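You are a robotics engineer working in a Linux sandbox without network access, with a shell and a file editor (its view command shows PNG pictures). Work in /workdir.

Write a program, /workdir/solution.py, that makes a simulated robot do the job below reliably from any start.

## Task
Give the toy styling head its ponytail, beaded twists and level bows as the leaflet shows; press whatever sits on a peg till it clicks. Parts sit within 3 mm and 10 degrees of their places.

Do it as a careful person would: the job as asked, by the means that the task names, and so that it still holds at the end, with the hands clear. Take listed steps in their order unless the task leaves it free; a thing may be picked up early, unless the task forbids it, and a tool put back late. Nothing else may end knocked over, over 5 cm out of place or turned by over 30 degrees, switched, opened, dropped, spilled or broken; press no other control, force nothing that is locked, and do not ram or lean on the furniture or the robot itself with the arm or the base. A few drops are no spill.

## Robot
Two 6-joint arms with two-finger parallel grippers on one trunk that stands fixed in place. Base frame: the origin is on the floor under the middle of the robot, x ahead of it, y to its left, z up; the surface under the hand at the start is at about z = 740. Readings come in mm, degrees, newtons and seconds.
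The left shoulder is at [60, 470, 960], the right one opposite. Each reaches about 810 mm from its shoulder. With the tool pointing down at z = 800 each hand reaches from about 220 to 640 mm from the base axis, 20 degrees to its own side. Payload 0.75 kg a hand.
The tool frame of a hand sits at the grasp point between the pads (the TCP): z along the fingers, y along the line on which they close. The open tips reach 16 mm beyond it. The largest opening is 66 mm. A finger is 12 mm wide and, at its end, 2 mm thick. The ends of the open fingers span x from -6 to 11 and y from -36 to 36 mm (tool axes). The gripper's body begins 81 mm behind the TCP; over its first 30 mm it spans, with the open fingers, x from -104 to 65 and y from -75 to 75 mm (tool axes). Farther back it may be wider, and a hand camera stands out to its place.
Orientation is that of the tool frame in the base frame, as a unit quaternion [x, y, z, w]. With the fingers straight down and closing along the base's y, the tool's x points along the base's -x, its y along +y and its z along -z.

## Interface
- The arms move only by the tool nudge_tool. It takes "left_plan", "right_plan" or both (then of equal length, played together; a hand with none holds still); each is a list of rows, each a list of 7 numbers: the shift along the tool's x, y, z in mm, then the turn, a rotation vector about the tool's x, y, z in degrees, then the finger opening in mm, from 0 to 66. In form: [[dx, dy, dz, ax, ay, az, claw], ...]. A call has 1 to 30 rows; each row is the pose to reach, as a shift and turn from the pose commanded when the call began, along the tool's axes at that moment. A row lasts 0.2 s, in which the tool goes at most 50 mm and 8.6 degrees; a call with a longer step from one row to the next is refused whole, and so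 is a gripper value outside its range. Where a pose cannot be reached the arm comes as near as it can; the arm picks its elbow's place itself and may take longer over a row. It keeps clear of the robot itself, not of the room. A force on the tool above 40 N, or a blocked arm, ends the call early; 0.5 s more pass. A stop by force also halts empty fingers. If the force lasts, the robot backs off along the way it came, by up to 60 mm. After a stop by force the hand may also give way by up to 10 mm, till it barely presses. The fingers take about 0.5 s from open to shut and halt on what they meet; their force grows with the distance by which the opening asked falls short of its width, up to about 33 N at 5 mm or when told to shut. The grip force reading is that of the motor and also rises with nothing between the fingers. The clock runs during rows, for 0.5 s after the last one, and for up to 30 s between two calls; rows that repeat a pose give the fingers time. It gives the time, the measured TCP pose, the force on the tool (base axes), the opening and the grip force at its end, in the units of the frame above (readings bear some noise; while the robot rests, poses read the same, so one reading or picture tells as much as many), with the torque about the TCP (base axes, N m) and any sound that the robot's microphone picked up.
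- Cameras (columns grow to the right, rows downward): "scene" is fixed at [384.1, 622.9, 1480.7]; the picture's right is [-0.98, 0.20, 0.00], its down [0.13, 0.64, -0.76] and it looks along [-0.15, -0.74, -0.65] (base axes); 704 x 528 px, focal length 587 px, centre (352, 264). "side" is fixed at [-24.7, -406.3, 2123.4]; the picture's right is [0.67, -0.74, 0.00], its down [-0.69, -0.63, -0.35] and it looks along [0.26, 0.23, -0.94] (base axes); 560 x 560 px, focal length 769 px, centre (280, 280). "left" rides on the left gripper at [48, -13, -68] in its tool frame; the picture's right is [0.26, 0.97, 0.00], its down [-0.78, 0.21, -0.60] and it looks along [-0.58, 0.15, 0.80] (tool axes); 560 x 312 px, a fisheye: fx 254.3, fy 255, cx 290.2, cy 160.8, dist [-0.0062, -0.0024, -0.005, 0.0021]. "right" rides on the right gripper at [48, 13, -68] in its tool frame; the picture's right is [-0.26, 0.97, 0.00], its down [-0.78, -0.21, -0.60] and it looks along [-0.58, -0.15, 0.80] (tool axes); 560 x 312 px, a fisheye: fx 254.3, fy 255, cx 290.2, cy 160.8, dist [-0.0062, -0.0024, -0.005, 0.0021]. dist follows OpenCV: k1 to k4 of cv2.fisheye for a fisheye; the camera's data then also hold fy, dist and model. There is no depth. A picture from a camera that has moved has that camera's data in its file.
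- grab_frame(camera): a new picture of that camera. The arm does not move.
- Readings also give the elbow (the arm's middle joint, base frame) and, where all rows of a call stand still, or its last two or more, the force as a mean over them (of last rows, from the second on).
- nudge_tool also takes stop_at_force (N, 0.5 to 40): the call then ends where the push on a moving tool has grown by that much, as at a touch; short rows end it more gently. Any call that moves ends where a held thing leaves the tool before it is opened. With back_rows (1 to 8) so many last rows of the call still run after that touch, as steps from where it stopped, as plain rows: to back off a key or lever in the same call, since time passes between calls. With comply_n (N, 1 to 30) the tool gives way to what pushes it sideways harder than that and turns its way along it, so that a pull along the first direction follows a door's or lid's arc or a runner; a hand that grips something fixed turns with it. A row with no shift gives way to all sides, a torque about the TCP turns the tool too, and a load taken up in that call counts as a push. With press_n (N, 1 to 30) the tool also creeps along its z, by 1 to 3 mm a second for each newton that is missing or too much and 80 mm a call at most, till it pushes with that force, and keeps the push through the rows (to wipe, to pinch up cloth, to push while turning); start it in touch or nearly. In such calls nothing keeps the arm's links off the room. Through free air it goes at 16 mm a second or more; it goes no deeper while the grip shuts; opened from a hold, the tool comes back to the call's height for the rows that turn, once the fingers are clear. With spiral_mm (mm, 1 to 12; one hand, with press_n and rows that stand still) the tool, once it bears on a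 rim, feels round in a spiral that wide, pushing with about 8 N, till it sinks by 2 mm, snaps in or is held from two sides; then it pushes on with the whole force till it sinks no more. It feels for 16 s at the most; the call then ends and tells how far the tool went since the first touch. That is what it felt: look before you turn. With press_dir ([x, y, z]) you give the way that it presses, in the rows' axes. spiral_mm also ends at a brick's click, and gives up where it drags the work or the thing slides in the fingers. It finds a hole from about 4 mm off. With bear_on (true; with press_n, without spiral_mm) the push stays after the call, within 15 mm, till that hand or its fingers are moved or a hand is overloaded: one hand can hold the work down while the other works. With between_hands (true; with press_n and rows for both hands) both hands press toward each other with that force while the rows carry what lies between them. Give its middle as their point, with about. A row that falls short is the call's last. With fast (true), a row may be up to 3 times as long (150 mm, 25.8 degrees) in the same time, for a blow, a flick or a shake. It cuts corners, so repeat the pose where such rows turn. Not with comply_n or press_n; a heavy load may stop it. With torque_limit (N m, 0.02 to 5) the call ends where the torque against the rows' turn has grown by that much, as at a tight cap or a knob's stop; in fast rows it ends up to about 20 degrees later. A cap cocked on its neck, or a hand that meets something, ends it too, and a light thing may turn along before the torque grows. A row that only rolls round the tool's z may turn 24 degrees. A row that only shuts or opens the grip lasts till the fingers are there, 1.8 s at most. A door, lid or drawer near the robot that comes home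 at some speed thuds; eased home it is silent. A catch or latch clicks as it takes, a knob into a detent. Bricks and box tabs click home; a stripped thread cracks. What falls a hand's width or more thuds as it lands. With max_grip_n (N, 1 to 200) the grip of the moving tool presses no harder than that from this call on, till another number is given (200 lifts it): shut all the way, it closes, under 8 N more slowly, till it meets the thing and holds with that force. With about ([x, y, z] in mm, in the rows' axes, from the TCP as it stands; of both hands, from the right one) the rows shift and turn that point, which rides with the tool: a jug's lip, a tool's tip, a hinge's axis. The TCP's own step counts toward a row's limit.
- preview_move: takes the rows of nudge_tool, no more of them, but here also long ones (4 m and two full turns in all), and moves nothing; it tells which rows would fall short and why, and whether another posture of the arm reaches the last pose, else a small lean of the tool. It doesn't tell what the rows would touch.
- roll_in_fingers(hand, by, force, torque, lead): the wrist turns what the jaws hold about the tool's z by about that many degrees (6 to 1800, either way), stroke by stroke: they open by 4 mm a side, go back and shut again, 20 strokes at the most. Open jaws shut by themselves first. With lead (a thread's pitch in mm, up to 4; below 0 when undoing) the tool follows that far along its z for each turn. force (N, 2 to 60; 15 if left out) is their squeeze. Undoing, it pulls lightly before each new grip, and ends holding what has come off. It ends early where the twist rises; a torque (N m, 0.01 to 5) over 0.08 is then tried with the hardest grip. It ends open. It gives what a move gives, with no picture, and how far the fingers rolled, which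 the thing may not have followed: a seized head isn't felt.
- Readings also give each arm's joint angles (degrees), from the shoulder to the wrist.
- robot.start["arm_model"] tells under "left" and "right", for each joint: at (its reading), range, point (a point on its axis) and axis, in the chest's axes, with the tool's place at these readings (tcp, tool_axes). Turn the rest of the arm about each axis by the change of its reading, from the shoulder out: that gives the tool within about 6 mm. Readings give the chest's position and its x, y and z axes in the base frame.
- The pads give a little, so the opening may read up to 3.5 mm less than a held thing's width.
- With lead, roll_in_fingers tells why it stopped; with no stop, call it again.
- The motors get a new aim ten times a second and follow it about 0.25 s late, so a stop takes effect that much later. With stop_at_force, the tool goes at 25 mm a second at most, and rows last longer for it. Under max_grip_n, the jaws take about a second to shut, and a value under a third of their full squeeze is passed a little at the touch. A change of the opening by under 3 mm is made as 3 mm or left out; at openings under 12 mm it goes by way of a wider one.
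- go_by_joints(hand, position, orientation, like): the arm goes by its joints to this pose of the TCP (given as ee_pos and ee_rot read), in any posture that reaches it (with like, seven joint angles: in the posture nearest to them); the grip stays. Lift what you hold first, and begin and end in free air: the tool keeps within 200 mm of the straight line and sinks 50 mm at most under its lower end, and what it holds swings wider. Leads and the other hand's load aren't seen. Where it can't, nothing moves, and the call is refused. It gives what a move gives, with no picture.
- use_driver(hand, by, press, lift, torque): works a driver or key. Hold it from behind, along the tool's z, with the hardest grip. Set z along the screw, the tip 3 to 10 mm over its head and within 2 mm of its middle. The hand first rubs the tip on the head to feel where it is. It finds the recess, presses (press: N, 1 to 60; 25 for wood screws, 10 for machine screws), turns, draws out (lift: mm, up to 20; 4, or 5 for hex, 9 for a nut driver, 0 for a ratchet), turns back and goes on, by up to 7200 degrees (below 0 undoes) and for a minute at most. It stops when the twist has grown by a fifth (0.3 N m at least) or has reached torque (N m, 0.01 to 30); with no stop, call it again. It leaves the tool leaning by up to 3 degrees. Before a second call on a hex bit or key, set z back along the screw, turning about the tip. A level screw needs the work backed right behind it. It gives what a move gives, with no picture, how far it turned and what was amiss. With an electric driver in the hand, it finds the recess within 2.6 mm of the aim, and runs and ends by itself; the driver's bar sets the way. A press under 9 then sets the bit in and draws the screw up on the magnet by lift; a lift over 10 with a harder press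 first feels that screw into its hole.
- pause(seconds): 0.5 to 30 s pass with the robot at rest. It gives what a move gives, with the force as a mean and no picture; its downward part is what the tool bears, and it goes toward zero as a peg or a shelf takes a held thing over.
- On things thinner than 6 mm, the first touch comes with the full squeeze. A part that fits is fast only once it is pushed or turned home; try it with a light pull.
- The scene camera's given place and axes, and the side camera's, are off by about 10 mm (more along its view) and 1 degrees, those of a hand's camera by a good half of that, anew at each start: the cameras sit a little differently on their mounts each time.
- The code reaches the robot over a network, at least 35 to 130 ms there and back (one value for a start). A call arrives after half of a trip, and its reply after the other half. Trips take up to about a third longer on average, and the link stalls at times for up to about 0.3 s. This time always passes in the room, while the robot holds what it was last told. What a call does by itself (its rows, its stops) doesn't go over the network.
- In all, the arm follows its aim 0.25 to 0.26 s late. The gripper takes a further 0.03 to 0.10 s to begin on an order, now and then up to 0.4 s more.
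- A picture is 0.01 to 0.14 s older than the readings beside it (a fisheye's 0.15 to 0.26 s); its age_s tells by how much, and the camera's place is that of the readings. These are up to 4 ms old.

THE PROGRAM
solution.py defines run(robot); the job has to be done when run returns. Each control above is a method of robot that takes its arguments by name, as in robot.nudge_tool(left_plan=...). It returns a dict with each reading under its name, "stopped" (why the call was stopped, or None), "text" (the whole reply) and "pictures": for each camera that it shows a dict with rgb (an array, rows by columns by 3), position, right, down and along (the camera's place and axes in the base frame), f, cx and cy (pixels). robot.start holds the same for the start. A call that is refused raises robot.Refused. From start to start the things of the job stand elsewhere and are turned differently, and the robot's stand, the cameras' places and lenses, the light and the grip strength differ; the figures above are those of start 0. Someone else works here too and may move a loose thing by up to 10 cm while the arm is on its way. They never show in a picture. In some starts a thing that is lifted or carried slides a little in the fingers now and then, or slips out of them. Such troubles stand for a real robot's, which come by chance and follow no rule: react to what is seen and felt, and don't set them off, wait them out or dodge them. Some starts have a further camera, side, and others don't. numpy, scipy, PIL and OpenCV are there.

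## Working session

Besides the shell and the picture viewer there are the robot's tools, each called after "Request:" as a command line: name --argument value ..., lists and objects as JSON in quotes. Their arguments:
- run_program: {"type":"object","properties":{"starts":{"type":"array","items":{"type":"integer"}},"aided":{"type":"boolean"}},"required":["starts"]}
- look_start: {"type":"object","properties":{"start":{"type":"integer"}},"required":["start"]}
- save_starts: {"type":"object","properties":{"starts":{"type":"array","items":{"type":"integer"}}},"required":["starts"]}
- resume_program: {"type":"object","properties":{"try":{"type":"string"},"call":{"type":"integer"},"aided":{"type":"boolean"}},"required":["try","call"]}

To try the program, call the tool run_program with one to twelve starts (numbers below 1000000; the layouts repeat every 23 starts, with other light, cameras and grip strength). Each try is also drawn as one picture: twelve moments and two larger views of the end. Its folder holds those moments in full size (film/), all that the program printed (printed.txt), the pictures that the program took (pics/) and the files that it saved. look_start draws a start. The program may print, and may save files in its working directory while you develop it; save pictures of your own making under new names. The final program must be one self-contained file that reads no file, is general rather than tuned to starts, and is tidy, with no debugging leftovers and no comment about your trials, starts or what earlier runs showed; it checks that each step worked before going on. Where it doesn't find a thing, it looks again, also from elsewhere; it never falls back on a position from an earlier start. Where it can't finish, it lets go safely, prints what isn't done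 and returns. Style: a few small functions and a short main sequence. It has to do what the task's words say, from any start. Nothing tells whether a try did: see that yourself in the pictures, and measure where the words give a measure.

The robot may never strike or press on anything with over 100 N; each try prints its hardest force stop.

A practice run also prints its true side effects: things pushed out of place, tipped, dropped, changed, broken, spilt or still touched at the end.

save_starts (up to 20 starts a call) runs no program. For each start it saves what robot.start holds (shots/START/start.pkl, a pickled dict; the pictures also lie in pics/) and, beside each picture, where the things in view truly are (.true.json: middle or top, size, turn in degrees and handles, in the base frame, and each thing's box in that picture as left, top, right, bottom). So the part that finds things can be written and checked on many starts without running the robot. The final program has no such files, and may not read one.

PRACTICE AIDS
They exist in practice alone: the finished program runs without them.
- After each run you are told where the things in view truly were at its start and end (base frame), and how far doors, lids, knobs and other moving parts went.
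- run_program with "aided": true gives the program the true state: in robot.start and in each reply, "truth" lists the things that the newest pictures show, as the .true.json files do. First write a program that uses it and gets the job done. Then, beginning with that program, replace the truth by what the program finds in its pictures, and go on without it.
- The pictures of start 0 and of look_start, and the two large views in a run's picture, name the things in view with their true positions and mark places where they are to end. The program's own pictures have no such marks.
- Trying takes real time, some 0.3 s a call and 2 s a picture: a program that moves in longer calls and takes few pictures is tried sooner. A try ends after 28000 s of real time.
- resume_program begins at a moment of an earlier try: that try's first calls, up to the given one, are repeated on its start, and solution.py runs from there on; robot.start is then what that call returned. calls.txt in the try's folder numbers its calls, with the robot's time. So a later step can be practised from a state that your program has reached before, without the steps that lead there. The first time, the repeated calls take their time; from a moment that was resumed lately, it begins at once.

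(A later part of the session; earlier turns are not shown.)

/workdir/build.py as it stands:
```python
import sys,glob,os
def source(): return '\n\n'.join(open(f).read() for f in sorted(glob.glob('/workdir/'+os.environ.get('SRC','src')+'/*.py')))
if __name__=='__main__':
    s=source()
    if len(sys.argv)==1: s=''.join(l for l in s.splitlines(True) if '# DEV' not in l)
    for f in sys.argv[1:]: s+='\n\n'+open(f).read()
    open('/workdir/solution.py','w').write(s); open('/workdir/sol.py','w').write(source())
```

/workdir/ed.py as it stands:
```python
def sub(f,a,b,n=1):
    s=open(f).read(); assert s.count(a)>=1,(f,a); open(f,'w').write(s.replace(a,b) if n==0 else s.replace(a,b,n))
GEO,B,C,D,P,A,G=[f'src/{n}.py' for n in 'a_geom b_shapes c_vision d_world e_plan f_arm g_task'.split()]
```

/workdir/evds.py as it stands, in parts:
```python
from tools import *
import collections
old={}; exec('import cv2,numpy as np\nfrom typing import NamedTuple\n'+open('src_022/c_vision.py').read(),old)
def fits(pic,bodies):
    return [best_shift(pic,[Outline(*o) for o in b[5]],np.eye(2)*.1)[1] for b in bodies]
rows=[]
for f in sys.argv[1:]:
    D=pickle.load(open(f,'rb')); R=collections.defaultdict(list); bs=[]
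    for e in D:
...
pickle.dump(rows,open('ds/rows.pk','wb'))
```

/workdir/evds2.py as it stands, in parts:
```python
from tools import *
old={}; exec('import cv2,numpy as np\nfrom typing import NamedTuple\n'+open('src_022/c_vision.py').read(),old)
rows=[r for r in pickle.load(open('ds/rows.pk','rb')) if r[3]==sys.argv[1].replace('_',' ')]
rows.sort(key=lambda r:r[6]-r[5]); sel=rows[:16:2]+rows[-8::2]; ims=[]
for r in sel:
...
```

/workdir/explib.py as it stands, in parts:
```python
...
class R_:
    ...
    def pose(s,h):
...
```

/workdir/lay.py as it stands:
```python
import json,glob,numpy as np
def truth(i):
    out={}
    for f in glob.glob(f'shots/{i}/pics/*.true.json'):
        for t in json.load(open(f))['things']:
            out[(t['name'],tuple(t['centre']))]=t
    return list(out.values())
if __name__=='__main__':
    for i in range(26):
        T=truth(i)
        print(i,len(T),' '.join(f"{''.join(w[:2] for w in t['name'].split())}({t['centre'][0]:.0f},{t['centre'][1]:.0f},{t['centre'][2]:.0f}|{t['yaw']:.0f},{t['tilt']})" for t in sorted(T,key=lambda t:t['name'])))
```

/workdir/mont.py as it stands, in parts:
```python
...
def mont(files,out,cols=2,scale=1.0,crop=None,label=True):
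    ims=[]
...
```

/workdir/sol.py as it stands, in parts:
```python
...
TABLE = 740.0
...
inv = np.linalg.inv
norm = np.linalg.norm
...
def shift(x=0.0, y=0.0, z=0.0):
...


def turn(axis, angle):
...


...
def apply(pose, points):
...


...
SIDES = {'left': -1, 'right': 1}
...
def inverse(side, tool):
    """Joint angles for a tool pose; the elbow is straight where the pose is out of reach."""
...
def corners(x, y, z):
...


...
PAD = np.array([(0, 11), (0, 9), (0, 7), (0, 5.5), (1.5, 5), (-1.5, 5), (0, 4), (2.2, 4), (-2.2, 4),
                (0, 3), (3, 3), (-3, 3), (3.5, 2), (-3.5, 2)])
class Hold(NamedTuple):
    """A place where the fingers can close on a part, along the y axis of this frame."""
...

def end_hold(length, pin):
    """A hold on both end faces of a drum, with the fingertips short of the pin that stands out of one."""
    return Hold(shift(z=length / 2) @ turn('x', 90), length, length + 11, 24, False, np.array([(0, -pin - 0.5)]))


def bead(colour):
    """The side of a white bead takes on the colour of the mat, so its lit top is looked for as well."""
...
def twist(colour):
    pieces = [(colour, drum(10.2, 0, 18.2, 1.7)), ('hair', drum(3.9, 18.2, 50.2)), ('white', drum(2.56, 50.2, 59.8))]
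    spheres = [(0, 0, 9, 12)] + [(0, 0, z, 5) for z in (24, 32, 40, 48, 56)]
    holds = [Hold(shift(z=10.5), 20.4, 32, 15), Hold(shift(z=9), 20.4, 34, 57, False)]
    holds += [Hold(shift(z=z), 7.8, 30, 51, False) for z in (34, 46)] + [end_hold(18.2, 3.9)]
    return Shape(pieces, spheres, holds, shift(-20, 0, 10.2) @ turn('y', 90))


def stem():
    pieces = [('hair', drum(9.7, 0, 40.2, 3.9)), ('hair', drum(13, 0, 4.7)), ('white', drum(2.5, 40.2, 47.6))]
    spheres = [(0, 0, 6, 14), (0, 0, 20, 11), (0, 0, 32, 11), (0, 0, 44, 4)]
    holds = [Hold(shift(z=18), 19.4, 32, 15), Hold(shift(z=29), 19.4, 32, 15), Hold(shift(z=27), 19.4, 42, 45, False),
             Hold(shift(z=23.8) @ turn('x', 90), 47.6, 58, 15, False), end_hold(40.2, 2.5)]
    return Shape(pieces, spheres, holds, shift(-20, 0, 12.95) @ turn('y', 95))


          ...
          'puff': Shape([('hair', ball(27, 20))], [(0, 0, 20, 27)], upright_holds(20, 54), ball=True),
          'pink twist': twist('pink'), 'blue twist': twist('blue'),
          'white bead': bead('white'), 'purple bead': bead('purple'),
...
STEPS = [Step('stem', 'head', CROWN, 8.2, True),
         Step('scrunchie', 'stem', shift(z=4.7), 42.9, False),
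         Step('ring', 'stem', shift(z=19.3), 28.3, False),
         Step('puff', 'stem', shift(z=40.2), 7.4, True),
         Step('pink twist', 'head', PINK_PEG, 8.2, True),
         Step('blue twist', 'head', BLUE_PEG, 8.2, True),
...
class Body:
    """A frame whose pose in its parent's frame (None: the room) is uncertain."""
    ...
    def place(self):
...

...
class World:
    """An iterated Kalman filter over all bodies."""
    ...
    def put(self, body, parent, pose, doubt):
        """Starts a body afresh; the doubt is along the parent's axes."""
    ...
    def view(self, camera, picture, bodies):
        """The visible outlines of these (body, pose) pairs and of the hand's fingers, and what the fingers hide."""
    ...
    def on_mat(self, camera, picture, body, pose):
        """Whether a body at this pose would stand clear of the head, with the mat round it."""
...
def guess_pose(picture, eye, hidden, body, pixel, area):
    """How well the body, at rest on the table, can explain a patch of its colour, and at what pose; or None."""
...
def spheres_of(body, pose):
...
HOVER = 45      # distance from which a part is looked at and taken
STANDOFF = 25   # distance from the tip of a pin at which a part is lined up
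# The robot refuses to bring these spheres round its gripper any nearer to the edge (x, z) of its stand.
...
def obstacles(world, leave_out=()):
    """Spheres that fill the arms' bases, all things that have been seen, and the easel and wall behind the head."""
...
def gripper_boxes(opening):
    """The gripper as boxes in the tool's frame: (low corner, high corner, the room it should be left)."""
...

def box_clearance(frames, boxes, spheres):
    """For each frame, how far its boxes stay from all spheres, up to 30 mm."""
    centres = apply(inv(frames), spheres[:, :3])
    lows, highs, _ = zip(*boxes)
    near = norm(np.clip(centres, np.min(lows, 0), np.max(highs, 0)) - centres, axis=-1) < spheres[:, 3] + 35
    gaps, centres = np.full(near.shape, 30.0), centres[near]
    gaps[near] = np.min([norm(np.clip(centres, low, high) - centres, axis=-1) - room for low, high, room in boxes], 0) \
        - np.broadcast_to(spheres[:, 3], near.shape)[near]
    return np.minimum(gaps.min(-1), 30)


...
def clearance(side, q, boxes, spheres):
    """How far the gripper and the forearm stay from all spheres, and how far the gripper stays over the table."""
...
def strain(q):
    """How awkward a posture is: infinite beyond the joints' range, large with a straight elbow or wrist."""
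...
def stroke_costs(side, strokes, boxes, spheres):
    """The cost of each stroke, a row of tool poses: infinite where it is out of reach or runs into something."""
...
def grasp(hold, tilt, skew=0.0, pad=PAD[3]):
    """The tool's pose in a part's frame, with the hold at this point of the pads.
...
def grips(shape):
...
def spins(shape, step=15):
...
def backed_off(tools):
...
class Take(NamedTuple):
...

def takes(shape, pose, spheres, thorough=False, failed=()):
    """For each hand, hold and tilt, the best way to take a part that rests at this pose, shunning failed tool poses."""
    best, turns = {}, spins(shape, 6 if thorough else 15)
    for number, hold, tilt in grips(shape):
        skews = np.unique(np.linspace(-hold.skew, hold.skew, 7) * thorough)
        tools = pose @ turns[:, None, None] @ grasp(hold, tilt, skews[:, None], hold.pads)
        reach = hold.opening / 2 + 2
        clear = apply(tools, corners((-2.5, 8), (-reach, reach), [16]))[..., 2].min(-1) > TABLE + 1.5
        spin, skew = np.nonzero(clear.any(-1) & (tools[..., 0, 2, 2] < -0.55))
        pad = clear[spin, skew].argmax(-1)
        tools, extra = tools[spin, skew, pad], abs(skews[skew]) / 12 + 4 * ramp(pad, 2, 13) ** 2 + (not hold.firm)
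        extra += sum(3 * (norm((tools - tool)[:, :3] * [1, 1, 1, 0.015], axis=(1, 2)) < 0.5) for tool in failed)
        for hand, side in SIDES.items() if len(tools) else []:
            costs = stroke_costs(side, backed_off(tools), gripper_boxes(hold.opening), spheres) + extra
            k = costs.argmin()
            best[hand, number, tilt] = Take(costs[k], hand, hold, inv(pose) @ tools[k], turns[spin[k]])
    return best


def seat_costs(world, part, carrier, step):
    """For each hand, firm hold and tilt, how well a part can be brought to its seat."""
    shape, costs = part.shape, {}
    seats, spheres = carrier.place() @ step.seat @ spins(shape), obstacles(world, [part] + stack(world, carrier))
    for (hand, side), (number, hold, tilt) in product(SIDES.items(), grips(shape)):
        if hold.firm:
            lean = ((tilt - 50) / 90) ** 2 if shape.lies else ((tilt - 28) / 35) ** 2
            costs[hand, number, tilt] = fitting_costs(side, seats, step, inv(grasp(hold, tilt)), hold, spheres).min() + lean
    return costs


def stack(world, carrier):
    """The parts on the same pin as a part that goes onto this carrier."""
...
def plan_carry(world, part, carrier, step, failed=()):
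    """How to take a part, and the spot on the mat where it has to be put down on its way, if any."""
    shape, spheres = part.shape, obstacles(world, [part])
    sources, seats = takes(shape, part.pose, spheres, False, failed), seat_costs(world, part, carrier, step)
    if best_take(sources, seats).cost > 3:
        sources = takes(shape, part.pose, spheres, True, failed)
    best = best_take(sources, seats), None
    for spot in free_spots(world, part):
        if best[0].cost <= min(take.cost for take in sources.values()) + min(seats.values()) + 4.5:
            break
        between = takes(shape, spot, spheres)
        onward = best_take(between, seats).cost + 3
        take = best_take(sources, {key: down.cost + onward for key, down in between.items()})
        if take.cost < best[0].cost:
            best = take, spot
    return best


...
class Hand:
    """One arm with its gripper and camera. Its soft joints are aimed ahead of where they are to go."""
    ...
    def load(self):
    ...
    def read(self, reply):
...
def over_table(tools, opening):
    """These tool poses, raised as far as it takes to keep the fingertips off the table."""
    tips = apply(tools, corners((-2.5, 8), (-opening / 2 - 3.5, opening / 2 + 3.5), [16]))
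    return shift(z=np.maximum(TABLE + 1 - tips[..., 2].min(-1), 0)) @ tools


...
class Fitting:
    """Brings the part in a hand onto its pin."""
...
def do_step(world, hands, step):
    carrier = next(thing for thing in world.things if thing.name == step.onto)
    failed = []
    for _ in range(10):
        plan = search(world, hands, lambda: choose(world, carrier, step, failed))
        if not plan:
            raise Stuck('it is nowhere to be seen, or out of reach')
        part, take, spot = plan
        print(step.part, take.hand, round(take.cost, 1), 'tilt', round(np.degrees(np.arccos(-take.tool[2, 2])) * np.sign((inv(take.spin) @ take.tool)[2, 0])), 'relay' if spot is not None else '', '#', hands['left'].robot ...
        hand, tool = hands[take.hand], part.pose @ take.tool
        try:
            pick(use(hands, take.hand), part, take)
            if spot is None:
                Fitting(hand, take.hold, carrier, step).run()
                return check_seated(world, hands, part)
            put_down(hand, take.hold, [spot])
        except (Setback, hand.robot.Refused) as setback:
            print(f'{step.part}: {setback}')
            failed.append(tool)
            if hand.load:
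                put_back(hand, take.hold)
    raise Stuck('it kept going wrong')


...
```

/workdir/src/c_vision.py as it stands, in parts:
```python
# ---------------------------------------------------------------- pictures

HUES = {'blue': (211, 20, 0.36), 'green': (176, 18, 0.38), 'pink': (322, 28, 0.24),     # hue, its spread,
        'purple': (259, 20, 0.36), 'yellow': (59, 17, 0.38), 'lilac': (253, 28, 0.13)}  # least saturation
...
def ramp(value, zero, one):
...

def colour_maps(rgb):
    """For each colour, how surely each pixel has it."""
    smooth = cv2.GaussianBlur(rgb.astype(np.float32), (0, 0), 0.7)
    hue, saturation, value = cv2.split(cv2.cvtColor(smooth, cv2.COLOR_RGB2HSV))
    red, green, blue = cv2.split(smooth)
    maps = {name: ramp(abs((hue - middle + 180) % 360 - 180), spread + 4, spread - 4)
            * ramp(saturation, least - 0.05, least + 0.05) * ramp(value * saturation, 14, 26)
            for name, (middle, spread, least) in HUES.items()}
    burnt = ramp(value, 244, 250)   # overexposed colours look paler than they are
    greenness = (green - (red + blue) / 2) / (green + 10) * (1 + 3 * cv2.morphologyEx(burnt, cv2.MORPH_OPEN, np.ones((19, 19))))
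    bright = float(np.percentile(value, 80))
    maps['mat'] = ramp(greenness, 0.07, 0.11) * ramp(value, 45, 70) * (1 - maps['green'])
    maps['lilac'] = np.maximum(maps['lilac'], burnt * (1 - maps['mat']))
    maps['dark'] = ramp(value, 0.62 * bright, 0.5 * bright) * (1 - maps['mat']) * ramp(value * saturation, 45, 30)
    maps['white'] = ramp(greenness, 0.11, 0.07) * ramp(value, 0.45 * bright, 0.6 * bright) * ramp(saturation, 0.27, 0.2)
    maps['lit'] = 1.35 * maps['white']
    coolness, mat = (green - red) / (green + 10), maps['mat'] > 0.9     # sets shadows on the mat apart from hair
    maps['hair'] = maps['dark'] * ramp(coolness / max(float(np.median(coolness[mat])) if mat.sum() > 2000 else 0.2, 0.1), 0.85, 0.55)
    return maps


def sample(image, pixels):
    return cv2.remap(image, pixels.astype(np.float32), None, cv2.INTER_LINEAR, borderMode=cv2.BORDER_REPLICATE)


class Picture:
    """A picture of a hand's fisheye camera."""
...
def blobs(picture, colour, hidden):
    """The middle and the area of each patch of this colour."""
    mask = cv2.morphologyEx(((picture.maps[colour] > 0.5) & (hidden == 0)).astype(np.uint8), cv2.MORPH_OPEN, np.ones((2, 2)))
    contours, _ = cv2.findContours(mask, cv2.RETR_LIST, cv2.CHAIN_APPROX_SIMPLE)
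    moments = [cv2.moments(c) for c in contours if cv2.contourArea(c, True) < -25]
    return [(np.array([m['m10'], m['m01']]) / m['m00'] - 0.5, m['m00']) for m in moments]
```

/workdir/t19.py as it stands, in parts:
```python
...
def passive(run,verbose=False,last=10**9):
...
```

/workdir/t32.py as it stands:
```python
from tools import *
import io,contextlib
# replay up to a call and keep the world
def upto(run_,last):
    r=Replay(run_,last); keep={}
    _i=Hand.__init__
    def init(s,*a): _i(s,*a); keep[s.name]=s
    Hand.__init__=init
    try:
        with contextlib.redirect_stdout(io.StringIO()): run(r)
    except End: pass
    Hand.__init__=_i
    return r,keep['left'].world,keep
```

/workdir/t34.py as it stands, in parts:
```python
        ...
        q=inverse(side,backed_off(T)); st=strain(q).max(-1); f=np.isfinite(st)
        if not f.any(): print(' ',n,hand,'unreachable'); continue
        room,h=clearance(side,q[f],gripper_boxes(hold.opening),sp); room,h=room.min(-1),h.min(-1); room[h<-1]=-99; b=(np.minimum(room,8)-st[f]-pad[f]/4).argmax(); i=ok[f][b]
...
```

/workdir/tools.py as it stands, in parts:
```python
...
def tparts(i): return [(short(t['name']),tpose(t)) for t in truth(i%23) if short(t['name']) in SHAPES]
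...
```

View /workdir/v/a.png

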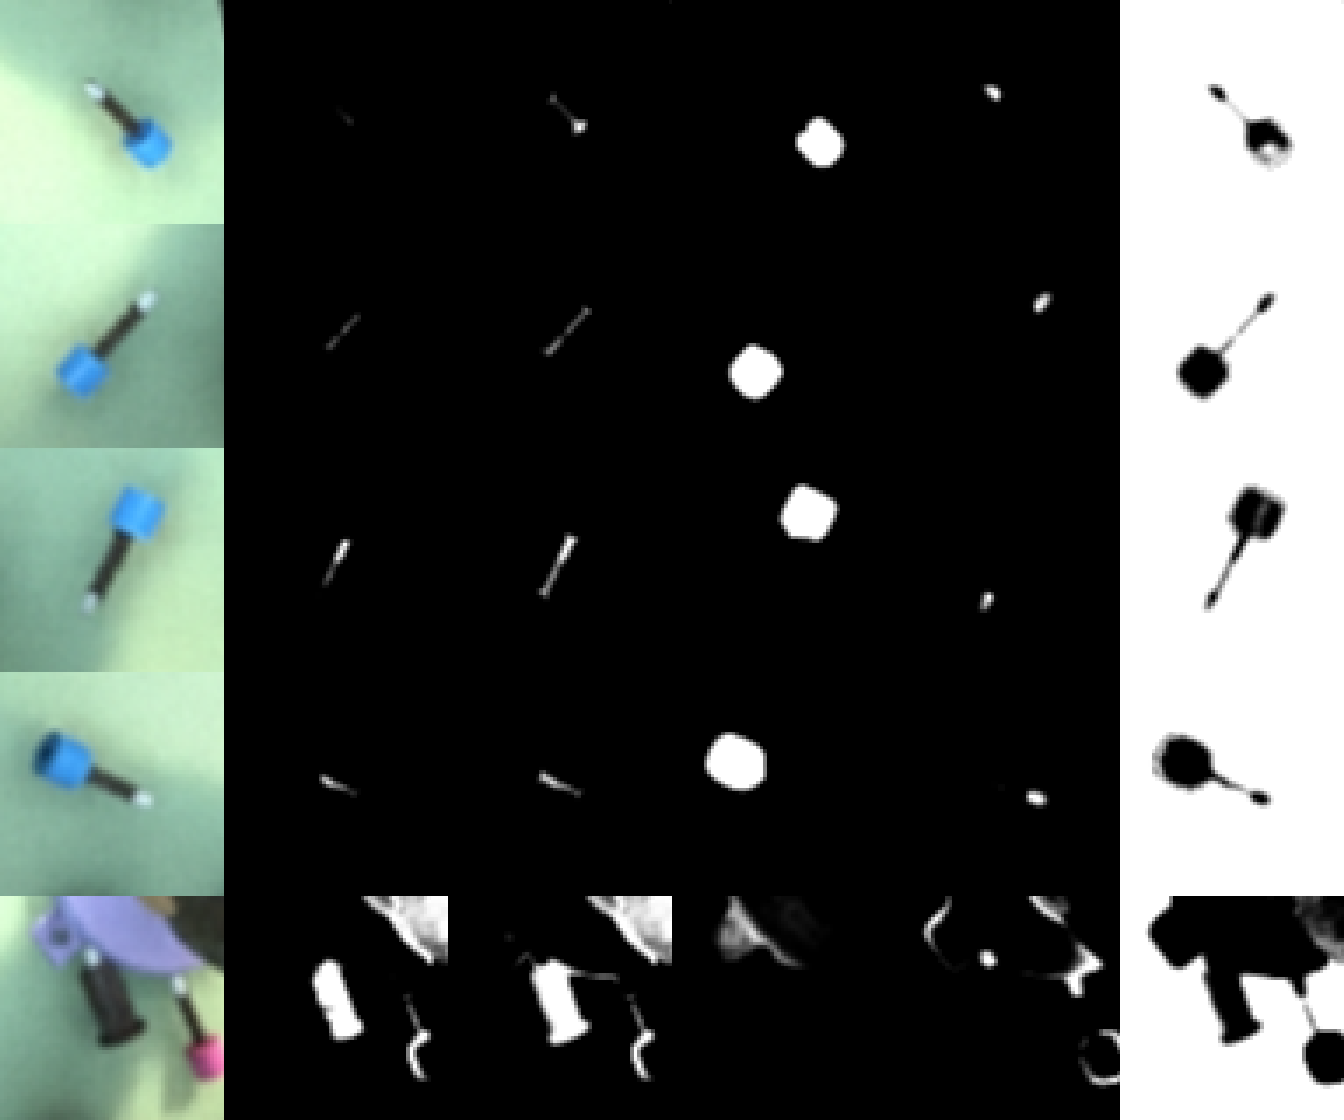

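```bash
cd /workdir && python3 - <<'EOF'
s=open('src/c_vision.py').read()
a=s.index('def colour_maps'); b=s.index('def sample(')
s=s[:a]+'''def morph(image, operation, size):
    return cv2.morphologyEx(image, operation, np.ones((size, size)))


def colour_maps(rgb):
    """For each colour, how surely each pixel has it."""
    smooth = cv2.GaussianBlur(rgb.astype(np.float32), (0, 0), 0.7)
    hue, saturation, value = cv2.split(cv2.cvtColor(smooth, cv2.COLOR_RGB2HSV))
    red, green, blue = cv2.split(smooth)
    maps = {name: ramp(abs((hue - middle + 180) % 360 - 180), spread + 4, spread - 4)
            * ramp(saturation, least - 0.05, least + 0.05) * ramp(value * saturation, 14, 26)
            for name, (middle, spread, least) in HUES.items()}
    light, drab = value / float(np.percentile(value, 80)), ramp(value * saturation, 45, 30)
    burnt = ramp(value, 244, 250)   # overexposed colours look paler than they are
    greenness = (green - (red + blue) / 2) / (green + 10) * (1 + 3 * morph(burnt, cv2.MORPH_OPEN, 19))
    maps['mat'] = ramp(greenness, 0.07, 0.11) * ramp(value, 45, 70) * (1 - maps['green'])
    maps['lilac'] = np.maximum(maps['lilac'], burnt * (1 - maps['mat']))
    maps['dark'] = ramp(light, 0.62, 0.5) * (1 - maps['mat']) * drab
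    maps['white'] = ramp(greenness, 0.11, 0.07) * ramp(light, 0.45, 0.6) * ramp(saturation, 0.27, 0.2)
    maps['lit'] = 1.35 * maps['white']
    # Hair is warmer than a shadow on the mat. A thin strand takes on the mat's tint, but is far darker.
    coolness, mat = (green - red) / (green + 10), maps['mat'] > 0.9
    warm = ramp(coolness / max(float(np.median(coolness[mat])) if mat.sum() > 2000 else 0.2, 0.1), 0.85, 0.55)
    strand = ramp(green / (morph(green, cv2.MORPH_CLOSE, 11) + 1), 0.62, 0.5)
    maps['hair'] = np.maximum(maps['dark'] * warm, strand * drab)
    return maps


'''+s[b:]
s=s.replace("""cv2.morphologyEx(((picture.maps[colour] > 0.5) & (hidden == 0)).astype(np.uint8), cv2.MORPH_OPEN, np.ones((2, 2)))""","""morph(((picture.maps[colour] > 0.5) & (hidden == 0)).astype(np.uint8), cv2.MORPH_OPEN, 2)""")
open('src/c_vision.py','w').write(s)
EOF
(python3 evds.py ds/*.pkl > ds/ev.txt &) ; python3 t29.py 22:72 22:26 22:49 22:46 22:51 22:52 22:60 22:64 20:35 20:41 20:42 20:43 20:56 20:61 20:63 20:68; sleep 60; cat ds/ev.txt
```

```text
22:72 3 10 pics [ 166. -120.] 0 true (162.5, -124, 0) votes 167.0 head yaw -0.1 missing ['stem']
22:26 3 19 pics [ 163. -120.] 0 true (162.5, -124, 0) votes 278.0 head yaw -0.2 missing []
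22:49 3 19 pics [ 163. -126.] 0 true (162.5, -124, 0) votes 287.0 head yaw -0.1 missing []
22:46 0 13 pics [ 163. -132.] 0 true (160.5, -136, 0) votes 151.0 head yaw 0.6 missing []
22:51 5 17 pics [ 163. -120.] 0 true (162.5, -124, 0) votes 94.0 head yaw -1.0 missing []
22:52 6 12 pics [ 163. -120.] 0 true (162.5, -124, 0) votes 111.0 head yaw 0.3 missing []
22:60 14 13 pics [ 160. -132.] 0 true (156.5, -135, 0) votes 111.0 head yaw 0.8 missing []
22:64 18 25 pics [ 166. -120.] 0 true (162.5, -124, 0) votes 180.0 head yaw -0.0 missing []
20:35 12 16 pics [ 163. -120.] 0 true (162.5, -124, 0) votes 113.0 head yaw -0.5 missing []
20:41 18 26 pics [ 163. -120.] 0 true (162.5, -124, 0) votes 168.0 head yaw -0.3 missing ['white bead'] 65:stem(97,110)
20:42 19 17 pics [ 163. -120.] -1 true (162.5, -124, 0) votes 96.0 head yaw -0.8 missing []
20:43 20 11 pics [ 166. -120.] 0 true (162.5, -124, 0) votes 88.0 head yaw 0.1 missing []
20:56 10 10 pics [ 133. -114.] -1 true (131.4, -116.6, -1.3) votes 112.0 head yaw -0.4 missing []
20:61 15 13 pics [ 163. -126.] 0 true (162.5, -124, 0) votes 156.0 head yaw 0.5 missing []
20:63 17 11 pics [ 145. -114.] -2 true (141.4, -117, -2.6) votes 148.0 head yaw 1.0 missing []
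20:68 22 13 pics [ 145. -102.] -3 true (143.8, -104.5, -2.8) votes 153.0 head yaw -0.3 missing []
20_35 burnt 0.02 blbo 100+0 bltw 68+11 bobo 92+0 hehe 74+0 pibo 100+0 pitw 72+6 pupu 93+1 pube 92+0 riri 98+0 scsc 98+0 stst 72+4 whbe 89+0
20_41 burnt 0.06 blbo 100+0 bltw 70+9 bobo 87+0 hehe 80+2 pibo 97+0 pitw 77+4 pupu 90+0 pube 89+0 riri 98+0 scsc 97+0 stst 63+5 whbe 77-0
20_42 burnt 0.05 blbo 99+0 bltw 71+2 bobo 89+0 hehe 77+1 pibo 100+0 pitw 80+2 pupu 98-0 pube 93+0 riri 99+0 scsc 96+0 stst 68+4 whbe 91+0
20_43 burnt 0.00 blbo 99+0 bltw 78+6 bobo 90+0 hehe 75+0 pibo 97+0 pitw 84+1 pupu 95+0 pube 97+0 riri 99+0 scsc 98+0 stst 62+2 whbe 91+0
20_56 burnt 0.02 blbo 100+0 bltw 79+7 bobo 93+0 hehe 78+2 pibo 99+0 pitw 83+6 pupu 94-0 pube 92+0 riri 98+0 scsc 98+0 stst 75+5 whbe 83+1
20_61 burnt 0.01 blbo 96+0 bltw 66+6 bobo 84+0 hehe 66+1 pibo 99+0 pitw 80+2 pupu 88+1 pube 89+0 riri 97+0 scsc 99+0 stst 55+1 whbe 87+0
20_63 burnt 0.12 blbo 99+0 bltw 72+4 bobo 91+0 hehe 70+5 pibo 99+0 pitw 83+2 pupu 95+1 pube 94+0 riri 98+0 scsc 98+0 stst 71+1 whbe 80+5
20_68 burnt 0.05 blbo 99+0 bltw 78+6 bobo 93+0 hehe 75+2 pibo 98+0 pitw 80+3 pupu 95-0 pube 97+0 riri 99+0 scsc 99+0 stst 70+5 whbe 90+0
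22_26 burnt 0.03 blbo 100+0 bltw 73+14 bobo 85+0 hehe 77+3 pibo 100+0 pitw 76+2 pupu 96-0 pube 85+0 riri 100+0 scsc 97+0 stst 74-0 whbe 82+2
22_46 burnt 0.01 blbo 100+0 bltw 67+9 bobo 94+0 hehe 80+1 pibo 99+0 pitw 67+3 pupu 99+0 pube 92+0 riri 99+0 scsc 98+0 stst 75+1 whbe 83+1
22_49 burnt 0.07 blbo 100+0 bltw 77+15 bobo 86+0 hehe 73+3 pibo 99+0 pitw 81+2 pupu 97+1 pube 83+0 riri 100+0 scsc 96+0 stst 83-0 whbe 84+0
22_51 burnt 0.02 blbo 100+0 bltw 62+13 bobo 89+0 hehe 79+1 pibo 100+0 pitw 80+3 pupu 90+2 pube 97+0 riri 99+0 scsc 99+0 stst 78+5 whbe 88+0
22_52 burnt 0.07 blbo 100+0 bltw 73+7 bobo 86+0 hehe 72+5 pibo 98+0 pitw 85+2 pupu 97-0 pube 89+0 riri 99+0 scsc 98+0 stst 70+3 whbe 92+0
22_60 burnt 0.03 blbo 99+0 bltw 77+3 bobo 87+0 hehe 82+1 pibo 100+0 pitw 73+2 pupu 90+2 pube 91+0 riri 99+0 scsc 98+0 stst 59-0 whbe 86+0
22_64 burnt 0.03 blbo 100+0 bltw 64+14 bobo 89+0 hehe 78+1 pibo 100+0 pitw 77+5 pupu 91+1 pube 88+0 riri 98+0 scsc 98+0 stst 67+4 whbe 82+0
```

```bash
cd /workdir && cat > t39.py <<'EOF'
from tools import *
import t19,collections,copy
old={}; exec('import cv2,numpy as np\nfrom typing import NamedTuple\n'+open('src_022/c_vision.py').read(),old)
tal=collections.Counter(); _l=Hand.look; ims=[]
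def look(s,*a):
    _l(s,*a); r=s.robot; w=s.world
    if not w.head.known: return
    pic=Picture(dict(r.log[r.n][2]['pictures'][s.name],rgb=r.rgb)); T=tparts(r.no)+[(p.name,p.pose) for p in w.parts if p.known and (p.fit or 0)>.85]
    _,hidden=w.view(s.camera,pic,[])
    for ver in ('new','old'):
        if ver=='old': pic.maps=old['colour_maps'](r.rgb)
        for name in ('stem','pink twist','blue twist','puff','white bead'):
            b=Body(name); w.parts.append(b)
            for px,area in blobs(pic,b.pieces[0][0],hidden):
                g=guess_pose(pic,s.camera.place(),hidden,b,px,area)
                if g and w.on_mat(s.camera,pic,b,g[1]):
                    mid=lambda P:(P@[0,0,20,1])[:3]
                    n,t=min(T,key=lambda nt:norm(mid(nt[1])-mid(g[1])) -(20 if nt[0]==name else 0)); d=norm(mid(t)-mid(g[1]))
                    k='ok' if n==name and d<45 else n if d<45 else 'ghost'
                    tal[name,k,ver]+=1
                    if k!='ok' and ver=='new':
                        im=cv2.resize(cv2.getRectSubPix(r.rgb[...,::-1].copy(),(80,80),tuple(map(float,px))),None,fx=2.5,fy=2.5); cv2.putText(im,f'{r.no} {r.n} {name} {g[0]:.2f}',(3,14),0,.45,(0,0,255),1); ims.append(im)
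            w.parts.pop()
Hand.look=look
for run in sys.argv[1:]: t19.passive(run)
for k in sorted({k[:2] for k in tal}): print(k,tal[k+('old',)],tal[k+('new',)])
if ims: mont(ims[:32],'v/a.png',8,1)
EOF
python3 t39.py 22:72 22:26 22:49 22:46 22:51 22:52 22:60 22:64 20:35 20:42 20:43 20:56 20:61 20:63 20:68
```

```text
('blue twist', 'ok') 29 50
('pink twist', 'ok') 84 89
('puff', 'ok') 69 67
('stem', 'ok') 85 90
('white bead', 'ghost') 1 6
('white bead', 'ok') 128 138
('white bead', 'pink twist') 3 3
('white bead', 'purple bead') 0 1
```

View /workdir/v/a.png

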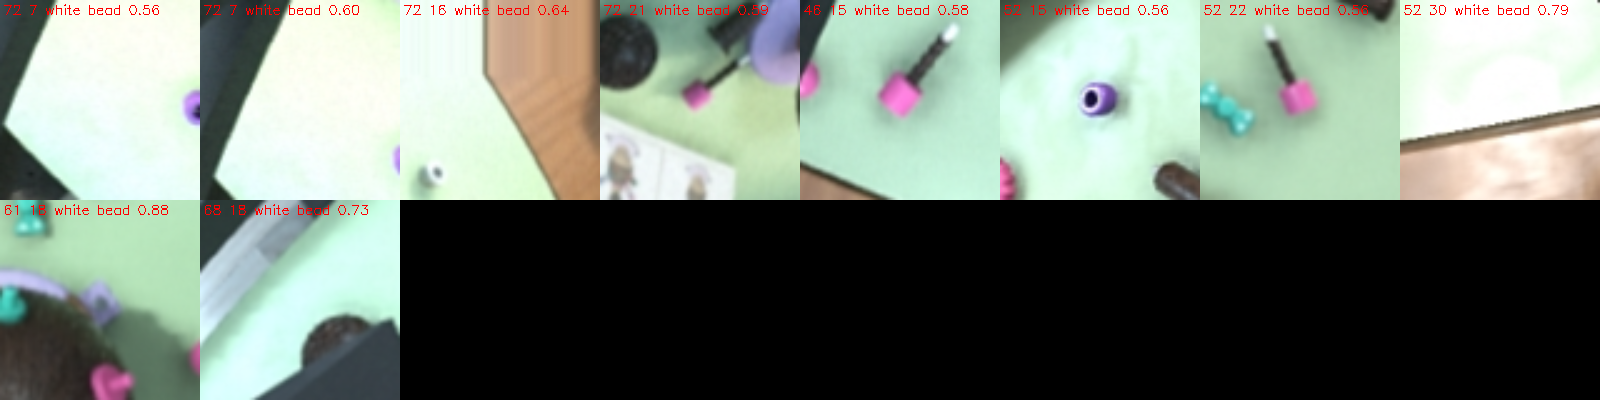

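```bash
cd /workdir && python3 - <<'EOF'
from ed import *
sub(C,"""    maps['lit'] = 1.35 * maps['white']
""","""    maps['lit'] = 1.35 * maps['white'] * (1 - morph(burnt, cv2.MORPH_ERODE, 19))
""")
EOF
python3 t39.py 22:72 22:26 22:49 22:46 22:51 22:52 22:60 22:64 20:35 20:42 20:43 20:56 20:61 20:63 20:68 &
cat > t40.py <<'EOF'
from t32 import *
r,w,H=upto(sys.argv[1],int(sys.argv[2]))
pickle.dump(dict(things=[(b.name,b.known,b.parent and b.parent.name,b.place()) for b in w.things],votes=w.easel_votes),open(sys.argv[3],'wb'))
EOF
SRC=src_022 python3 t40.py 22:49 203 ds/w49.pk; SRC=src_022 python3 t40.py 22:26 199 ds/w26.pk; wait; python3 - <<'EOF'
import pickle
s=pickle.load(open('/workdir/runs/022_start49/log.pkl','rb'))[0][2]
for j in s['arm_model']['right'].items(): print(j)
EOF
```

```text
('blue twist', 'ok') 29 50
('pink twist', 'ok') 84 89
('puff', 'ok') 69 67
('stem', 'ok') 85 90
('white bead', 'bow') 0 1
('white bead', 'ghost') 1 3
('white bead', 'ok') 128 138
('white bead', 'pink twist') 3 3
('white bead', 'purple bead') 0 1
('at', [61.71, 23.94, 0.0, 55.42, -0.03, 101.51, 61.46])
('range', [[-175.0, 175.0], [-104.0, 70.0], [0.0, 0.0], [2.0, 178.0], [-175.0, 175.0], [-105.0, 126.0], [-175.0, 175.0]])
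('point', [[60.0, -470.0, -48.1], [60.0, -470.0, 0.0], [60.0, -470.0, 0.0], [143.5, -314.9, 250.0], [236.7, -141.8, 287.0], [283.2, -55.3, 305.4], [282.5, -56.7, 200.7]])
('axis', [[0.0, 0.0, 1.0], [-0.8805, 0.474, 0.0], [0.0, 0.0, 0.0], [-0.8805, 0.474, 0.0], [0.4658, 0.8654, 0.1847], [-0.8805, 0.4741, -0.0005], [-0.0068, -0.0136, -0.9999]])
('slides', [False, False, False, False, False, False, False])
('tcp', [282.0, -58.0, 105.7])
('tool_axes', [[-1.0, -0.0034, 0.006], [-0.0035, 0.9999, -0.0136], [-0.006, -0.0136, -0.9999]])
```

```bash
cd /workdir && cat > t41.py <<'EOF'
from tools import *
def load(f):
    d=pickle.load(open(f,'rb')); w=World(); w.easel_votes=d['votes']
    for b,(n,k,par,T) in zip(w.things,d['things']):
        if k:
            p=next((x for x in w.things if x.name==par),None); w.put(b,p,T if p is None else inv(p.place())@T,np.ones(6))
    return w
if __name__=='__main__':
  w=load(sys.argv[1]); name=sys.argv[2].replace('_',' ')
  rng=np.random.default_rng(0)
  for part in [p for p in w.parts if p.name==name and p.parent is None]:
    sp=obstacles(w,[part]); print(name,w.head.pose[:3,3].round(),(part.pose[:3,3]).round(),part.pose[:3,2].round(2))
    extra=eval(sys.argv[3]) if len(sys.argv)>3 else []
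    own=np.c_[apply(part.pose,np.array([(0,0,z) for z in range(20,50,2)],float)),np.full(15,3.9)]
    for n,hold in enumerate(part.shape.holds+extra):
      for hand,side in SIDES.items():
        N=100000; spin=rng.uniform(0,360,N); tilt=rng.uniform(-150,150,N); skew=rng.uniform(-hold.skew,hold.skew,N)
        T=part.pose@turn('z',spin)[:,None]@grasp(hold,tilt[:,None],skew[:,None],hold.pads); r=hold.opening/2+2
        cl=apply(T,corners((-2.5,8),(-r,r),[16]))[...,2].min(-1)>TABLE+float(os.environ.get('H',1.5)); ok=np.nonzero(cl.any(-1)&(T[:,0,2,2]<-.4))[0]; pad=cl[ok].argmax(-1); T=T[ok,pad]
        q=inverse(side,backed_off(T)); st=strain(q).max(-1); f=np.isfinite(st)
        if not f.any(): print(' ',n,hand,'unreachable'); continue
        room,h=clearance(side,q[f],gripper_boxes(hold.opening),sp); room,h=room.min(-1),h.min(-1); room[h<-1]=-99
        me=box_clearance(T[f],gripper_boxes(hold.opening),own); b=(np.minimum(room,8)-st[f]-pad[f]/4+10*np.minimum(me,1)).argmax(); i=ok[f][b]
        print(' ',n,hand,f'n {((room>0)&(me>0)).sum()} room {room[b]:.1f} me {me[b]:.1f} tilt {tilt[i]:.0f} skew {skew[i]:.0f} pad {pad[f][b]} strain {st[f][b]:.1f} z',T[f][b][:3,2].round(2),'y',T[f][b][:3,1].round(2),q[f][b][0].round())
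EOF
H=0 python3 t41.py ds/w49.pk pink_twist "[Hold(shift(z=z),7.8,o,s,False) for z in (28,36,44) for o,s in ((15,10),(22,40))]+[end_hold(18.2,3.9)._replace(pads=np.array([p])) for p in ((-11,4),(11.5,4))]"
```

```text
pink twist [482.  98. 741.] [597.  48. 750.] [-0.98  0.17  0.  ]
  0 left n 0 room -39.7 me 12.2 tilt 76 skew -5 pad 13 strain 4.9 z [ 0.16 -0.5  -0.85] y [ 0.24  0.86 -0.46] [32. 69. 37. 25. 52.  9.]
  0 right unreachable
  1 left n 0 room -20.6 me 7.1 tilt -75 skew 32 pad 10 strain 4.8 z [ 0.12 -0.56 -0.82] y [-0.65 -0.66  0.36] [ 31.  68.  39.  32.  52. 156.]
  1 right n 0 room -99.0 me -3.9 tilt 2 skew -49 pad 12 strain 11.4 z [ 0.75  0.48 -0.44] y [ 0.65 -0.64  0.41] [  49.   70.   52. -109.   15.  -90.]
  2 left n 0 room -34.4 me 4.0 tilt -80 skew 33 pad 7 strain 2.5 z [ 0.06 -0.5  -0.87] y [-0.67 -0.66  0.33] [ 32.  65.  44.  29.  55. 157.]
  2 right n 0 room -15.2 me 0.6 tilt 70 skew 49 pad 11 strain 5.2 z [ 0.35  0.71 -0.61] y [-0.65  0.66  0.39] [ 41.  69.  46.  51.  23. -34.]
  3 left n 0 room -40.4 me 5.6 tilt -80 skew 26 pad 12 strain 1.0 z [ 0.05 -0.55 -0.83] y [-0.57 -0.7   0.43] [ 32.  61.  53.  36.  50. 158.]
  3 right n 0 room -20.6 me 1.0 tilt -77 skew -43 pad 12 strain 4.7 z [ 0.28  0.68 -0.68] y [ 0.57 -0.69 -0.45] [ 41.  69.  45.  41.  29. 162.]
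  4 left n 0 room -14.5 me -2.4 tilt -117 skew 24 pad 0 strain 4.2 z [ 0.06 -0.73 -0.69] y [-0.88  0.29 -0.38] [27. 69. 44. 52. 52. 62.]
  4 right n 0 room 12.9 me -3.9 tilt -26 skew -20 pad 0 strain 5.5 z [ 0.44  0.69 -0.57] y [-0.9   0.31 -0.31] [ 40.  68.  49.  59.  17. -90.]
  5 left n 0 room -32.3 me 2.3 tilt -78 skew 10 pad 7 strain 1.2 z [ 0.08 -0.75 -0.66] y [-0.28 -0.65  0.71] [ 28.  64.  55.  59.  47. 155.]
  5 right n 1 room -1.8 me 3.1 tilt -72 skew 3 pad 7 strain 5.5 z [ 0.42  0.63 -0.66] y [-0.18 -0.66 -0.73] [  43.   69.   46.   30.   20. -140.]
  6 left n 0 room -22.7 me 4.2 tilt -82 skew 21 pad 12 strain 3.3 z [ 0.01 -0.71 -0.7 ] y [-0.48 -0.62  0.62] [ 28.  67.  46.  51.  54. 152.]
  6 right n 0 room -14.6 me 7.0 tilt 65 skew -1 pad 13 strain 5.4 z [ 0.51  0.49 -0.71] y [0.16 0.75 0.64] [46. 69. 43. -4. 23. 69.]
  7 left n 0 room -34.5 me 2.5 tilt -79 skew 8 pad 7 strain 0.9 z [ 0.06 -0.75 -0.66] y [-0.25 -0.65  0.72] [ 28.  63.  57.  60.  47. 156.]
  7 right n 5 room 4.0 me 2.4 tilt -79 skew 9 pad 6 strain 6.1 z [ 0.32  0.68 -0.66] y [-0.26 -0.6  -0.75] [  41.   69.   45.   43.   26. -147.]
  8 left n 0 room -28.2 me 2.7 tilt -83 skew 23 pad 10 strain 2.5 z [-0.01 -0.66 -0.75] y [-0.51 -0.64  0.57] [ 29.  66.  47.  46.  55. 155.]
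  8 right n 0 room -6.5 me 6.2 tilt -74 skew 5 pad 12 strain 9.8 z [ 0.37  0.56 -0.74] y [-0.22 -0.72 -0.66] [  44.   70.   39.   17.   31. -127.]
  9 left n 0 room -29.7 me 2.4 tilt -87 skew 9 pad 6 strain 3.0 z [-0.08 -0.72 -0.69] y [-0.28 -0.65  0.71] [ 27.  67.  48.  53.  58. 162.]
  9 right n 1 room 0.0 me 3.1 tilt -82 skew 5 pad 6 strain 5.8 z [ 0.27  0.71 -0.65] y [-0.19 -0.62 -0.76] [  41.   69.   45.   49.   29. -157.]
  10 left n 0 room -27.1 me 2.9 tilt 87 skew -22 pad 13 strain 4.9 z [-0.08 -0.7  -0.71] y [ 0.48  0.6  -0.64] [ 27.  69.  42.  49.  61. -25.]
  10 right n 0 room -5.1 me 3.0 tilt -81 skew 39 pad 13 strain 5.9 z [ 0.25  0.7  -0.66] y [-0.7  -0.34 -0.63] [  41.   69.   44.   45.   31. -119.]
  11 left n 0 room -64.5 me -1.2 tilt 14 skew -23 pad 0 strain 7.9 z [ 0.36 -0.11 -0.92] y [-0.89  0.24 -0.38] [ 40.  69.  33. -10.  57. 119.]
  11 right n 0 room -99.0 me -3.9 tilt -18 skew -22 pad 0 strain 11.8 z [ 0.5   0.76 -0.42] y [-0.86  0.42 -0.27] [  41.   70.   51.  112.   15. -137.]
  12 left n 0 room -39.4 me 2.1 tilt -51 skew -20 pad 0 strain 4.3 z [ 0.09 -0.72 -0.69] y [-0.98 -0.17  0.05] [ 28.  68.  44.  51.  49. 101.]
  12 right unreachable
```

```bash
cd /workdir && python3 - <<'EOF'
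from ed import *
sub(B,"""for z in (34, 46)] + [end_hold(18.2, 3.9)]""","""for z in (34, 46)] + [Hold(shift(z=35), 7.8, 15, 12, False)]""")
sub(B,'''def end_hold(length, pin):
    """A hold on both end faces of a drum, with the fingertips short of the pin that stands out of one."""
    return Hold(shift(z=length / 2) @ turn('x', 90), length, length + 11, 24, False, np.array([(0, -pin - 0.5)]))


''','')
sub(B,'''def stem():
''','''def stem():
    """Besides across, it can be held end to end: with its pin, or with the fingertips short of that."""
''')
sub(B,"""(0, 0, 44, 4)]""","""(0, 0, 44, 3)]""")
sub(B,"""47.6, 58, 15, False), end_hold(40.2, 2.5)]""","""47.6, 58, 15, False),
             Hold(shift(z=20.1) @ turn('x', 90), 40.2, 51, 24, False, np.array([(0, -3)]))]""")
sub(P,"""    return np.minimum(gaps.min(-1), 30)""","""    return gaps.min(-1, initial=30)""")
s=open(P).read(); a=s.index('def takes('); b=s.index('def seat_costs')
s=s[:a]+'''def takes(part, pose, spheres, thorough=False, failed=()):
    """For each hand, hold and tilt, the best way to take a part that rests at this pose, shunning failed tool poses."""
    best, turns, own = {}, spins(part.shape, 6 if thorough else 15), spheres_of(part, pose)
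    for number, hold, tilt in grips(part.shape):
        skews, boxes = np.unique(np.linspace(-hold.skew, hold.skew, 7) * thorough), gripper_boxes(hold.opening)
        tools = pose @ turns[:, None, None] @ grasp(hold, tilt, skews[:, None], hold.pads)
        height = fingertip_height(tools, hold.opening)
        pad_costs = np.where(height > 0, 4 * ramp(np.arange(len(hold.pads)), 2, 13) ** 2 + 2 * ramp(height, 1.5, 0) ** 0.5, np.inf)
        spin, skew = np.nonzero((height > 0).any(-1) & (tools[..., 0, 2, 2] < -0.55))
        tools = tools[spin, skew, pad_costs[spin, skew].argmin(-1)]
        extra = pad_costs[spin, skew].min(-1) + abs(skews[skew]) / 12 + (not hold.firm)
        extra += 15 * ramp(box_clearance(tools, boxes, own[own[:, 3] <= THIN]), 0.5, -2.5)
        extra += sum(3 * (norm((tools - tool)[:, :3] * [1, 1, 1, 0.015], axis=(1, 2)) < 0.5) for tool in failed)
        for hand, side in SIDES.items() if len(tools) else []:
            costs = stroke_costs(side, backed_off(tools), boxes, spheres) + extra
            k = costs.argmin()
            best[hand, number, tilt] = Take(costs[k], hand, hold, inv(pose) @ tools[k], turns[spin[k]])
    return best


'''+s[b:]
s=s.replace('''def box_clearance(''','''def fingertip_height(tools, opening):
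    reach = opening / 2 + 2
    return apply(tools, corners((-2.5, 8), (-reach, reach), [16]))[..., 2].min(-1) - TABLE


def box_clearance(''',1)
s=s.replace("""STANDOFF = 25 ""","""THIN = 5        # spheres this small stand for a strand or pin, which the open fingers have to miss
STANDOFF = 25 """)
s=s.replace("""    shape, spheres = part.shape, obstacles(world, [part])
    sources, seats = takes(shape,""","""    spheres = obstacles(world, [part])
    sources, seats = takes(part,""").replace("sources = takes(shape,","sources = takes(part,").replace("between = takes(shape,","between = takes(part,")
open(P,'w').write(s)
sub(G,"""    tips = apply(tools, corners((-2.5, 8), (-opening / 2 - 3.5, opening / 2 + 3.5), [16]))
    return shift(z=np.maximum(TABLE + 1 - tips[..., 2].min(-1), 0)) @ tools""","""    return shift(z=np.maximum(1.5 - fingertip_height(tools, opening), 0)) @ tools""")
sub(G,"for _ in range(10):\n        plan","for _ in range(16):\n        plan")
EOF
cat > t42.py <<'EOF'
from t41 import *
for f in sys.argv[2:]:
  w=load(f); name=sys.argv[1].replace('_',' ')
  p=next(p for p in w.parts if p.name==name and p.parent is None); P0=p.pose; H0=w.head.pose; step=next(s for s in STEPS if s.part==name); print(H0[:3,3],P0[:3,3])
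  for d in ((0,0,0),(-4,0,0),(2,2,0),(5,5,0),(-8,-3,0)):
    p.pose=shift(*d)@P0; w.head.pose=shift(*d)@H0
    T=takes(p,p.pose,obstacles(w,[p]),True); print(d,sorted((round(float(v.cost),1),k) for k,v in T.items())[:4])
  p.pose=P0; w.head.pose=H0; t0=time.time()
  take,spot=plan_carry(w,p,w.head,step); print(take.cost,take.hand,inverse(SIDES[take.hand],backed_off(p.pose@take.tool)),(p.pose@take.tool),inv(take.tool)@take.spin@take.hold.place[:,3],time.time()-t0,sep='\n')
EOF
python3 t42.py pink_twist ds/w49.pk ds/w26.pk
```

```text
[481.83  98.16 740.94] [597.47  47.93 750.42]
(0, 0, 0) [(17.1, ('right', 4, -75)), (53.0, ('right', 2, 75)), (inf, ('left', 0, -140)), (inf, ('left', 0, -130))]
(-4, 0, 0) [(16.5, ('right', 4, -75)), (48.3, ('right', 2, 75)), (inf, ('left', 0, -140)), (inf, ('left', 0, -130))]
(2, 2, 0) [(18.6, ('right', 4, -75)), (inf, ('left', 0, -140)), (inf, ('left', 0, -130)), (inf, ('left', 0, -120))]
(5, 5, 0) [(inf, ('left', 0, -140)), (inf, ('left', 0, -130)), (inf, ('left', 0, -120)), (inf, ('left', 0, -105))]
(-8, -3, 0) [(15.6, ('right', 4, -75)), (46.1, ('right', 2, 75)), (inf, ('left', 0, -140)), (inf, ('left', 0, -130))]
23.07537836776801
right
[[  42.78   68.29   45.91   33.6    22.88 -138.69]
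 [  42.28   62.13   55.64   39.67   20.28 -145.45]
 [  41.75   56.81   63.51   45.23   18.71 -151.62]]
[[  0.89  -0.25   0.37 556.11]
 [ -0.44  -0.63   0.64  47.58]
 [  0.07  -0.74  -0.67 758.31]
 [  0.     0.     0.     1.  ]]
[ 2.7 -0.  12.   1. ]
31.92916774749756
[482.07  98.14 740.95] [597.8   47.72 750.27]
(0, 0, 0) [(17.6, ('right', 4, -75)), (36.0, ('right', 4, 75)), (inf, ('left', 0, -140)), (inf, ('left', 0, -130))]
(-4, 0, 0) [(16.9, ('right', 4, -75)), (35.3, ('right', 4, 75)), (48.6, ('right', 2, 75)), (inf, ('left', 0, -140))]
(2, 2, 0) [(19.3, ('right', 4, -75)), (39.8, ('right', 4, 75)), (inf, ('left', 0, -140)), (inf, ('left', 0, -130))]
(5, 5, 0) [(inf, ('left', 0, -140)), (inf, ('left', 0, -130)), (inf, ('left', 0, -120)), (inf, ('left', 0, -105))]
(-8, -3, 0) [(16.0, ('right', 4, -75)), (34.3, ('right', 4, 75)), (46.2, ('right', 2, 75)), (inf, ('left', 0, -140))]
23.52374777702397
right
[[  42.75   68.34   45.83   33.54   22.91 -138.6 ]
 [  42.25   62.17   55.58   39.62   20.3  -145.36]
 [  41.73   56.85   63.45   45.18   18.72 -151.53]]
[[  0.89  -0.25   0.37 556.45]
 [ -0.45  -0.63   0.64  47.41]
 [  0.07  -0.74  -0.67 758.18]
 [  0.     0.     0.     1.  ]]
[ 2.7 -0.  12.   1. ]
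28.34908390045166
```

```bash
cd /workdir && cat > t43.py <<'EOF'
from t32 import *
_f=fitting_costs; _lu=Fitting.line_up
def lu(s,*a):
    if s.part.name=='puff':
        seats=s.carrier.place()@s.step.seat@spins(s.part.shape); sp=obstacles(s.hand.world,[s.part]+stack(s.hand.world,s.carrier))
        for held in (s.part.pose,inv(grasp(s.hold,44)),inv(grasp(s.hold,44,0,PAD[0]))):
            c=_f(s.hand.side,seats,s.step,held,s.hold,sp); print(np.sort(c)[:4],(held@[0,0,20,1]),held[:3,2],file=sys.stderr)
            k=c.argmin(); print(inverse(s.hand.side,backed_off(seats[k]@inv(held))),inverse(s.hand.side,seats[k]@shift(z=32)@inv(held)),file=sys.stderr)
    return _lu(s,*a)
Fitting.line_up=lu
upto('22:49',160)
EOF
SRC=src_022 python3 t43.py
```

```text
[inf inf inf inf] [ 2.84 -0.16  3.84  1.  ] [ 0.68 -0.   -0.73]
[[ 42.35  67.07  11.22  44.06 108.64  87.49]
 [ 41.19  65.91  11.22  44.3  110.26  87.49]
 [ 40.05  64.77  11.22  44.57 111.85  87.49]] [ 42.34  64.69  11.22  44.65 110.35  89.25]
[2.71 2.8   inf  inf] [ 2.7  0.  10.5  1. ] [ 0.69  0.   -0.72]
[[ 51.69  47.53  43.36   8.08  45.73 168.48]
 [ 51.46  42.39  49.76   8.48  44.51 167.89]
 [ 51.2   37.8   54.92   8.81  43.99 167.42]] [ 51.69  48.07  36.23   7.31  52.26 169.64]
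[3.02 3.13  inf  inf] [2.7 0.  5.  1. ] [ 0.69  0.   -0.72]
[[ 51.75  48.91  41.52   7.96  46.17 168.65]
 [ 51.51  43.58  48.34   8.39  44.73 168.02]
 [ 51.27  38.88  53.75   8.74  44.07 167.52]] [ 51.74  49.61  34.08   7.21  52.86 169.81]
```

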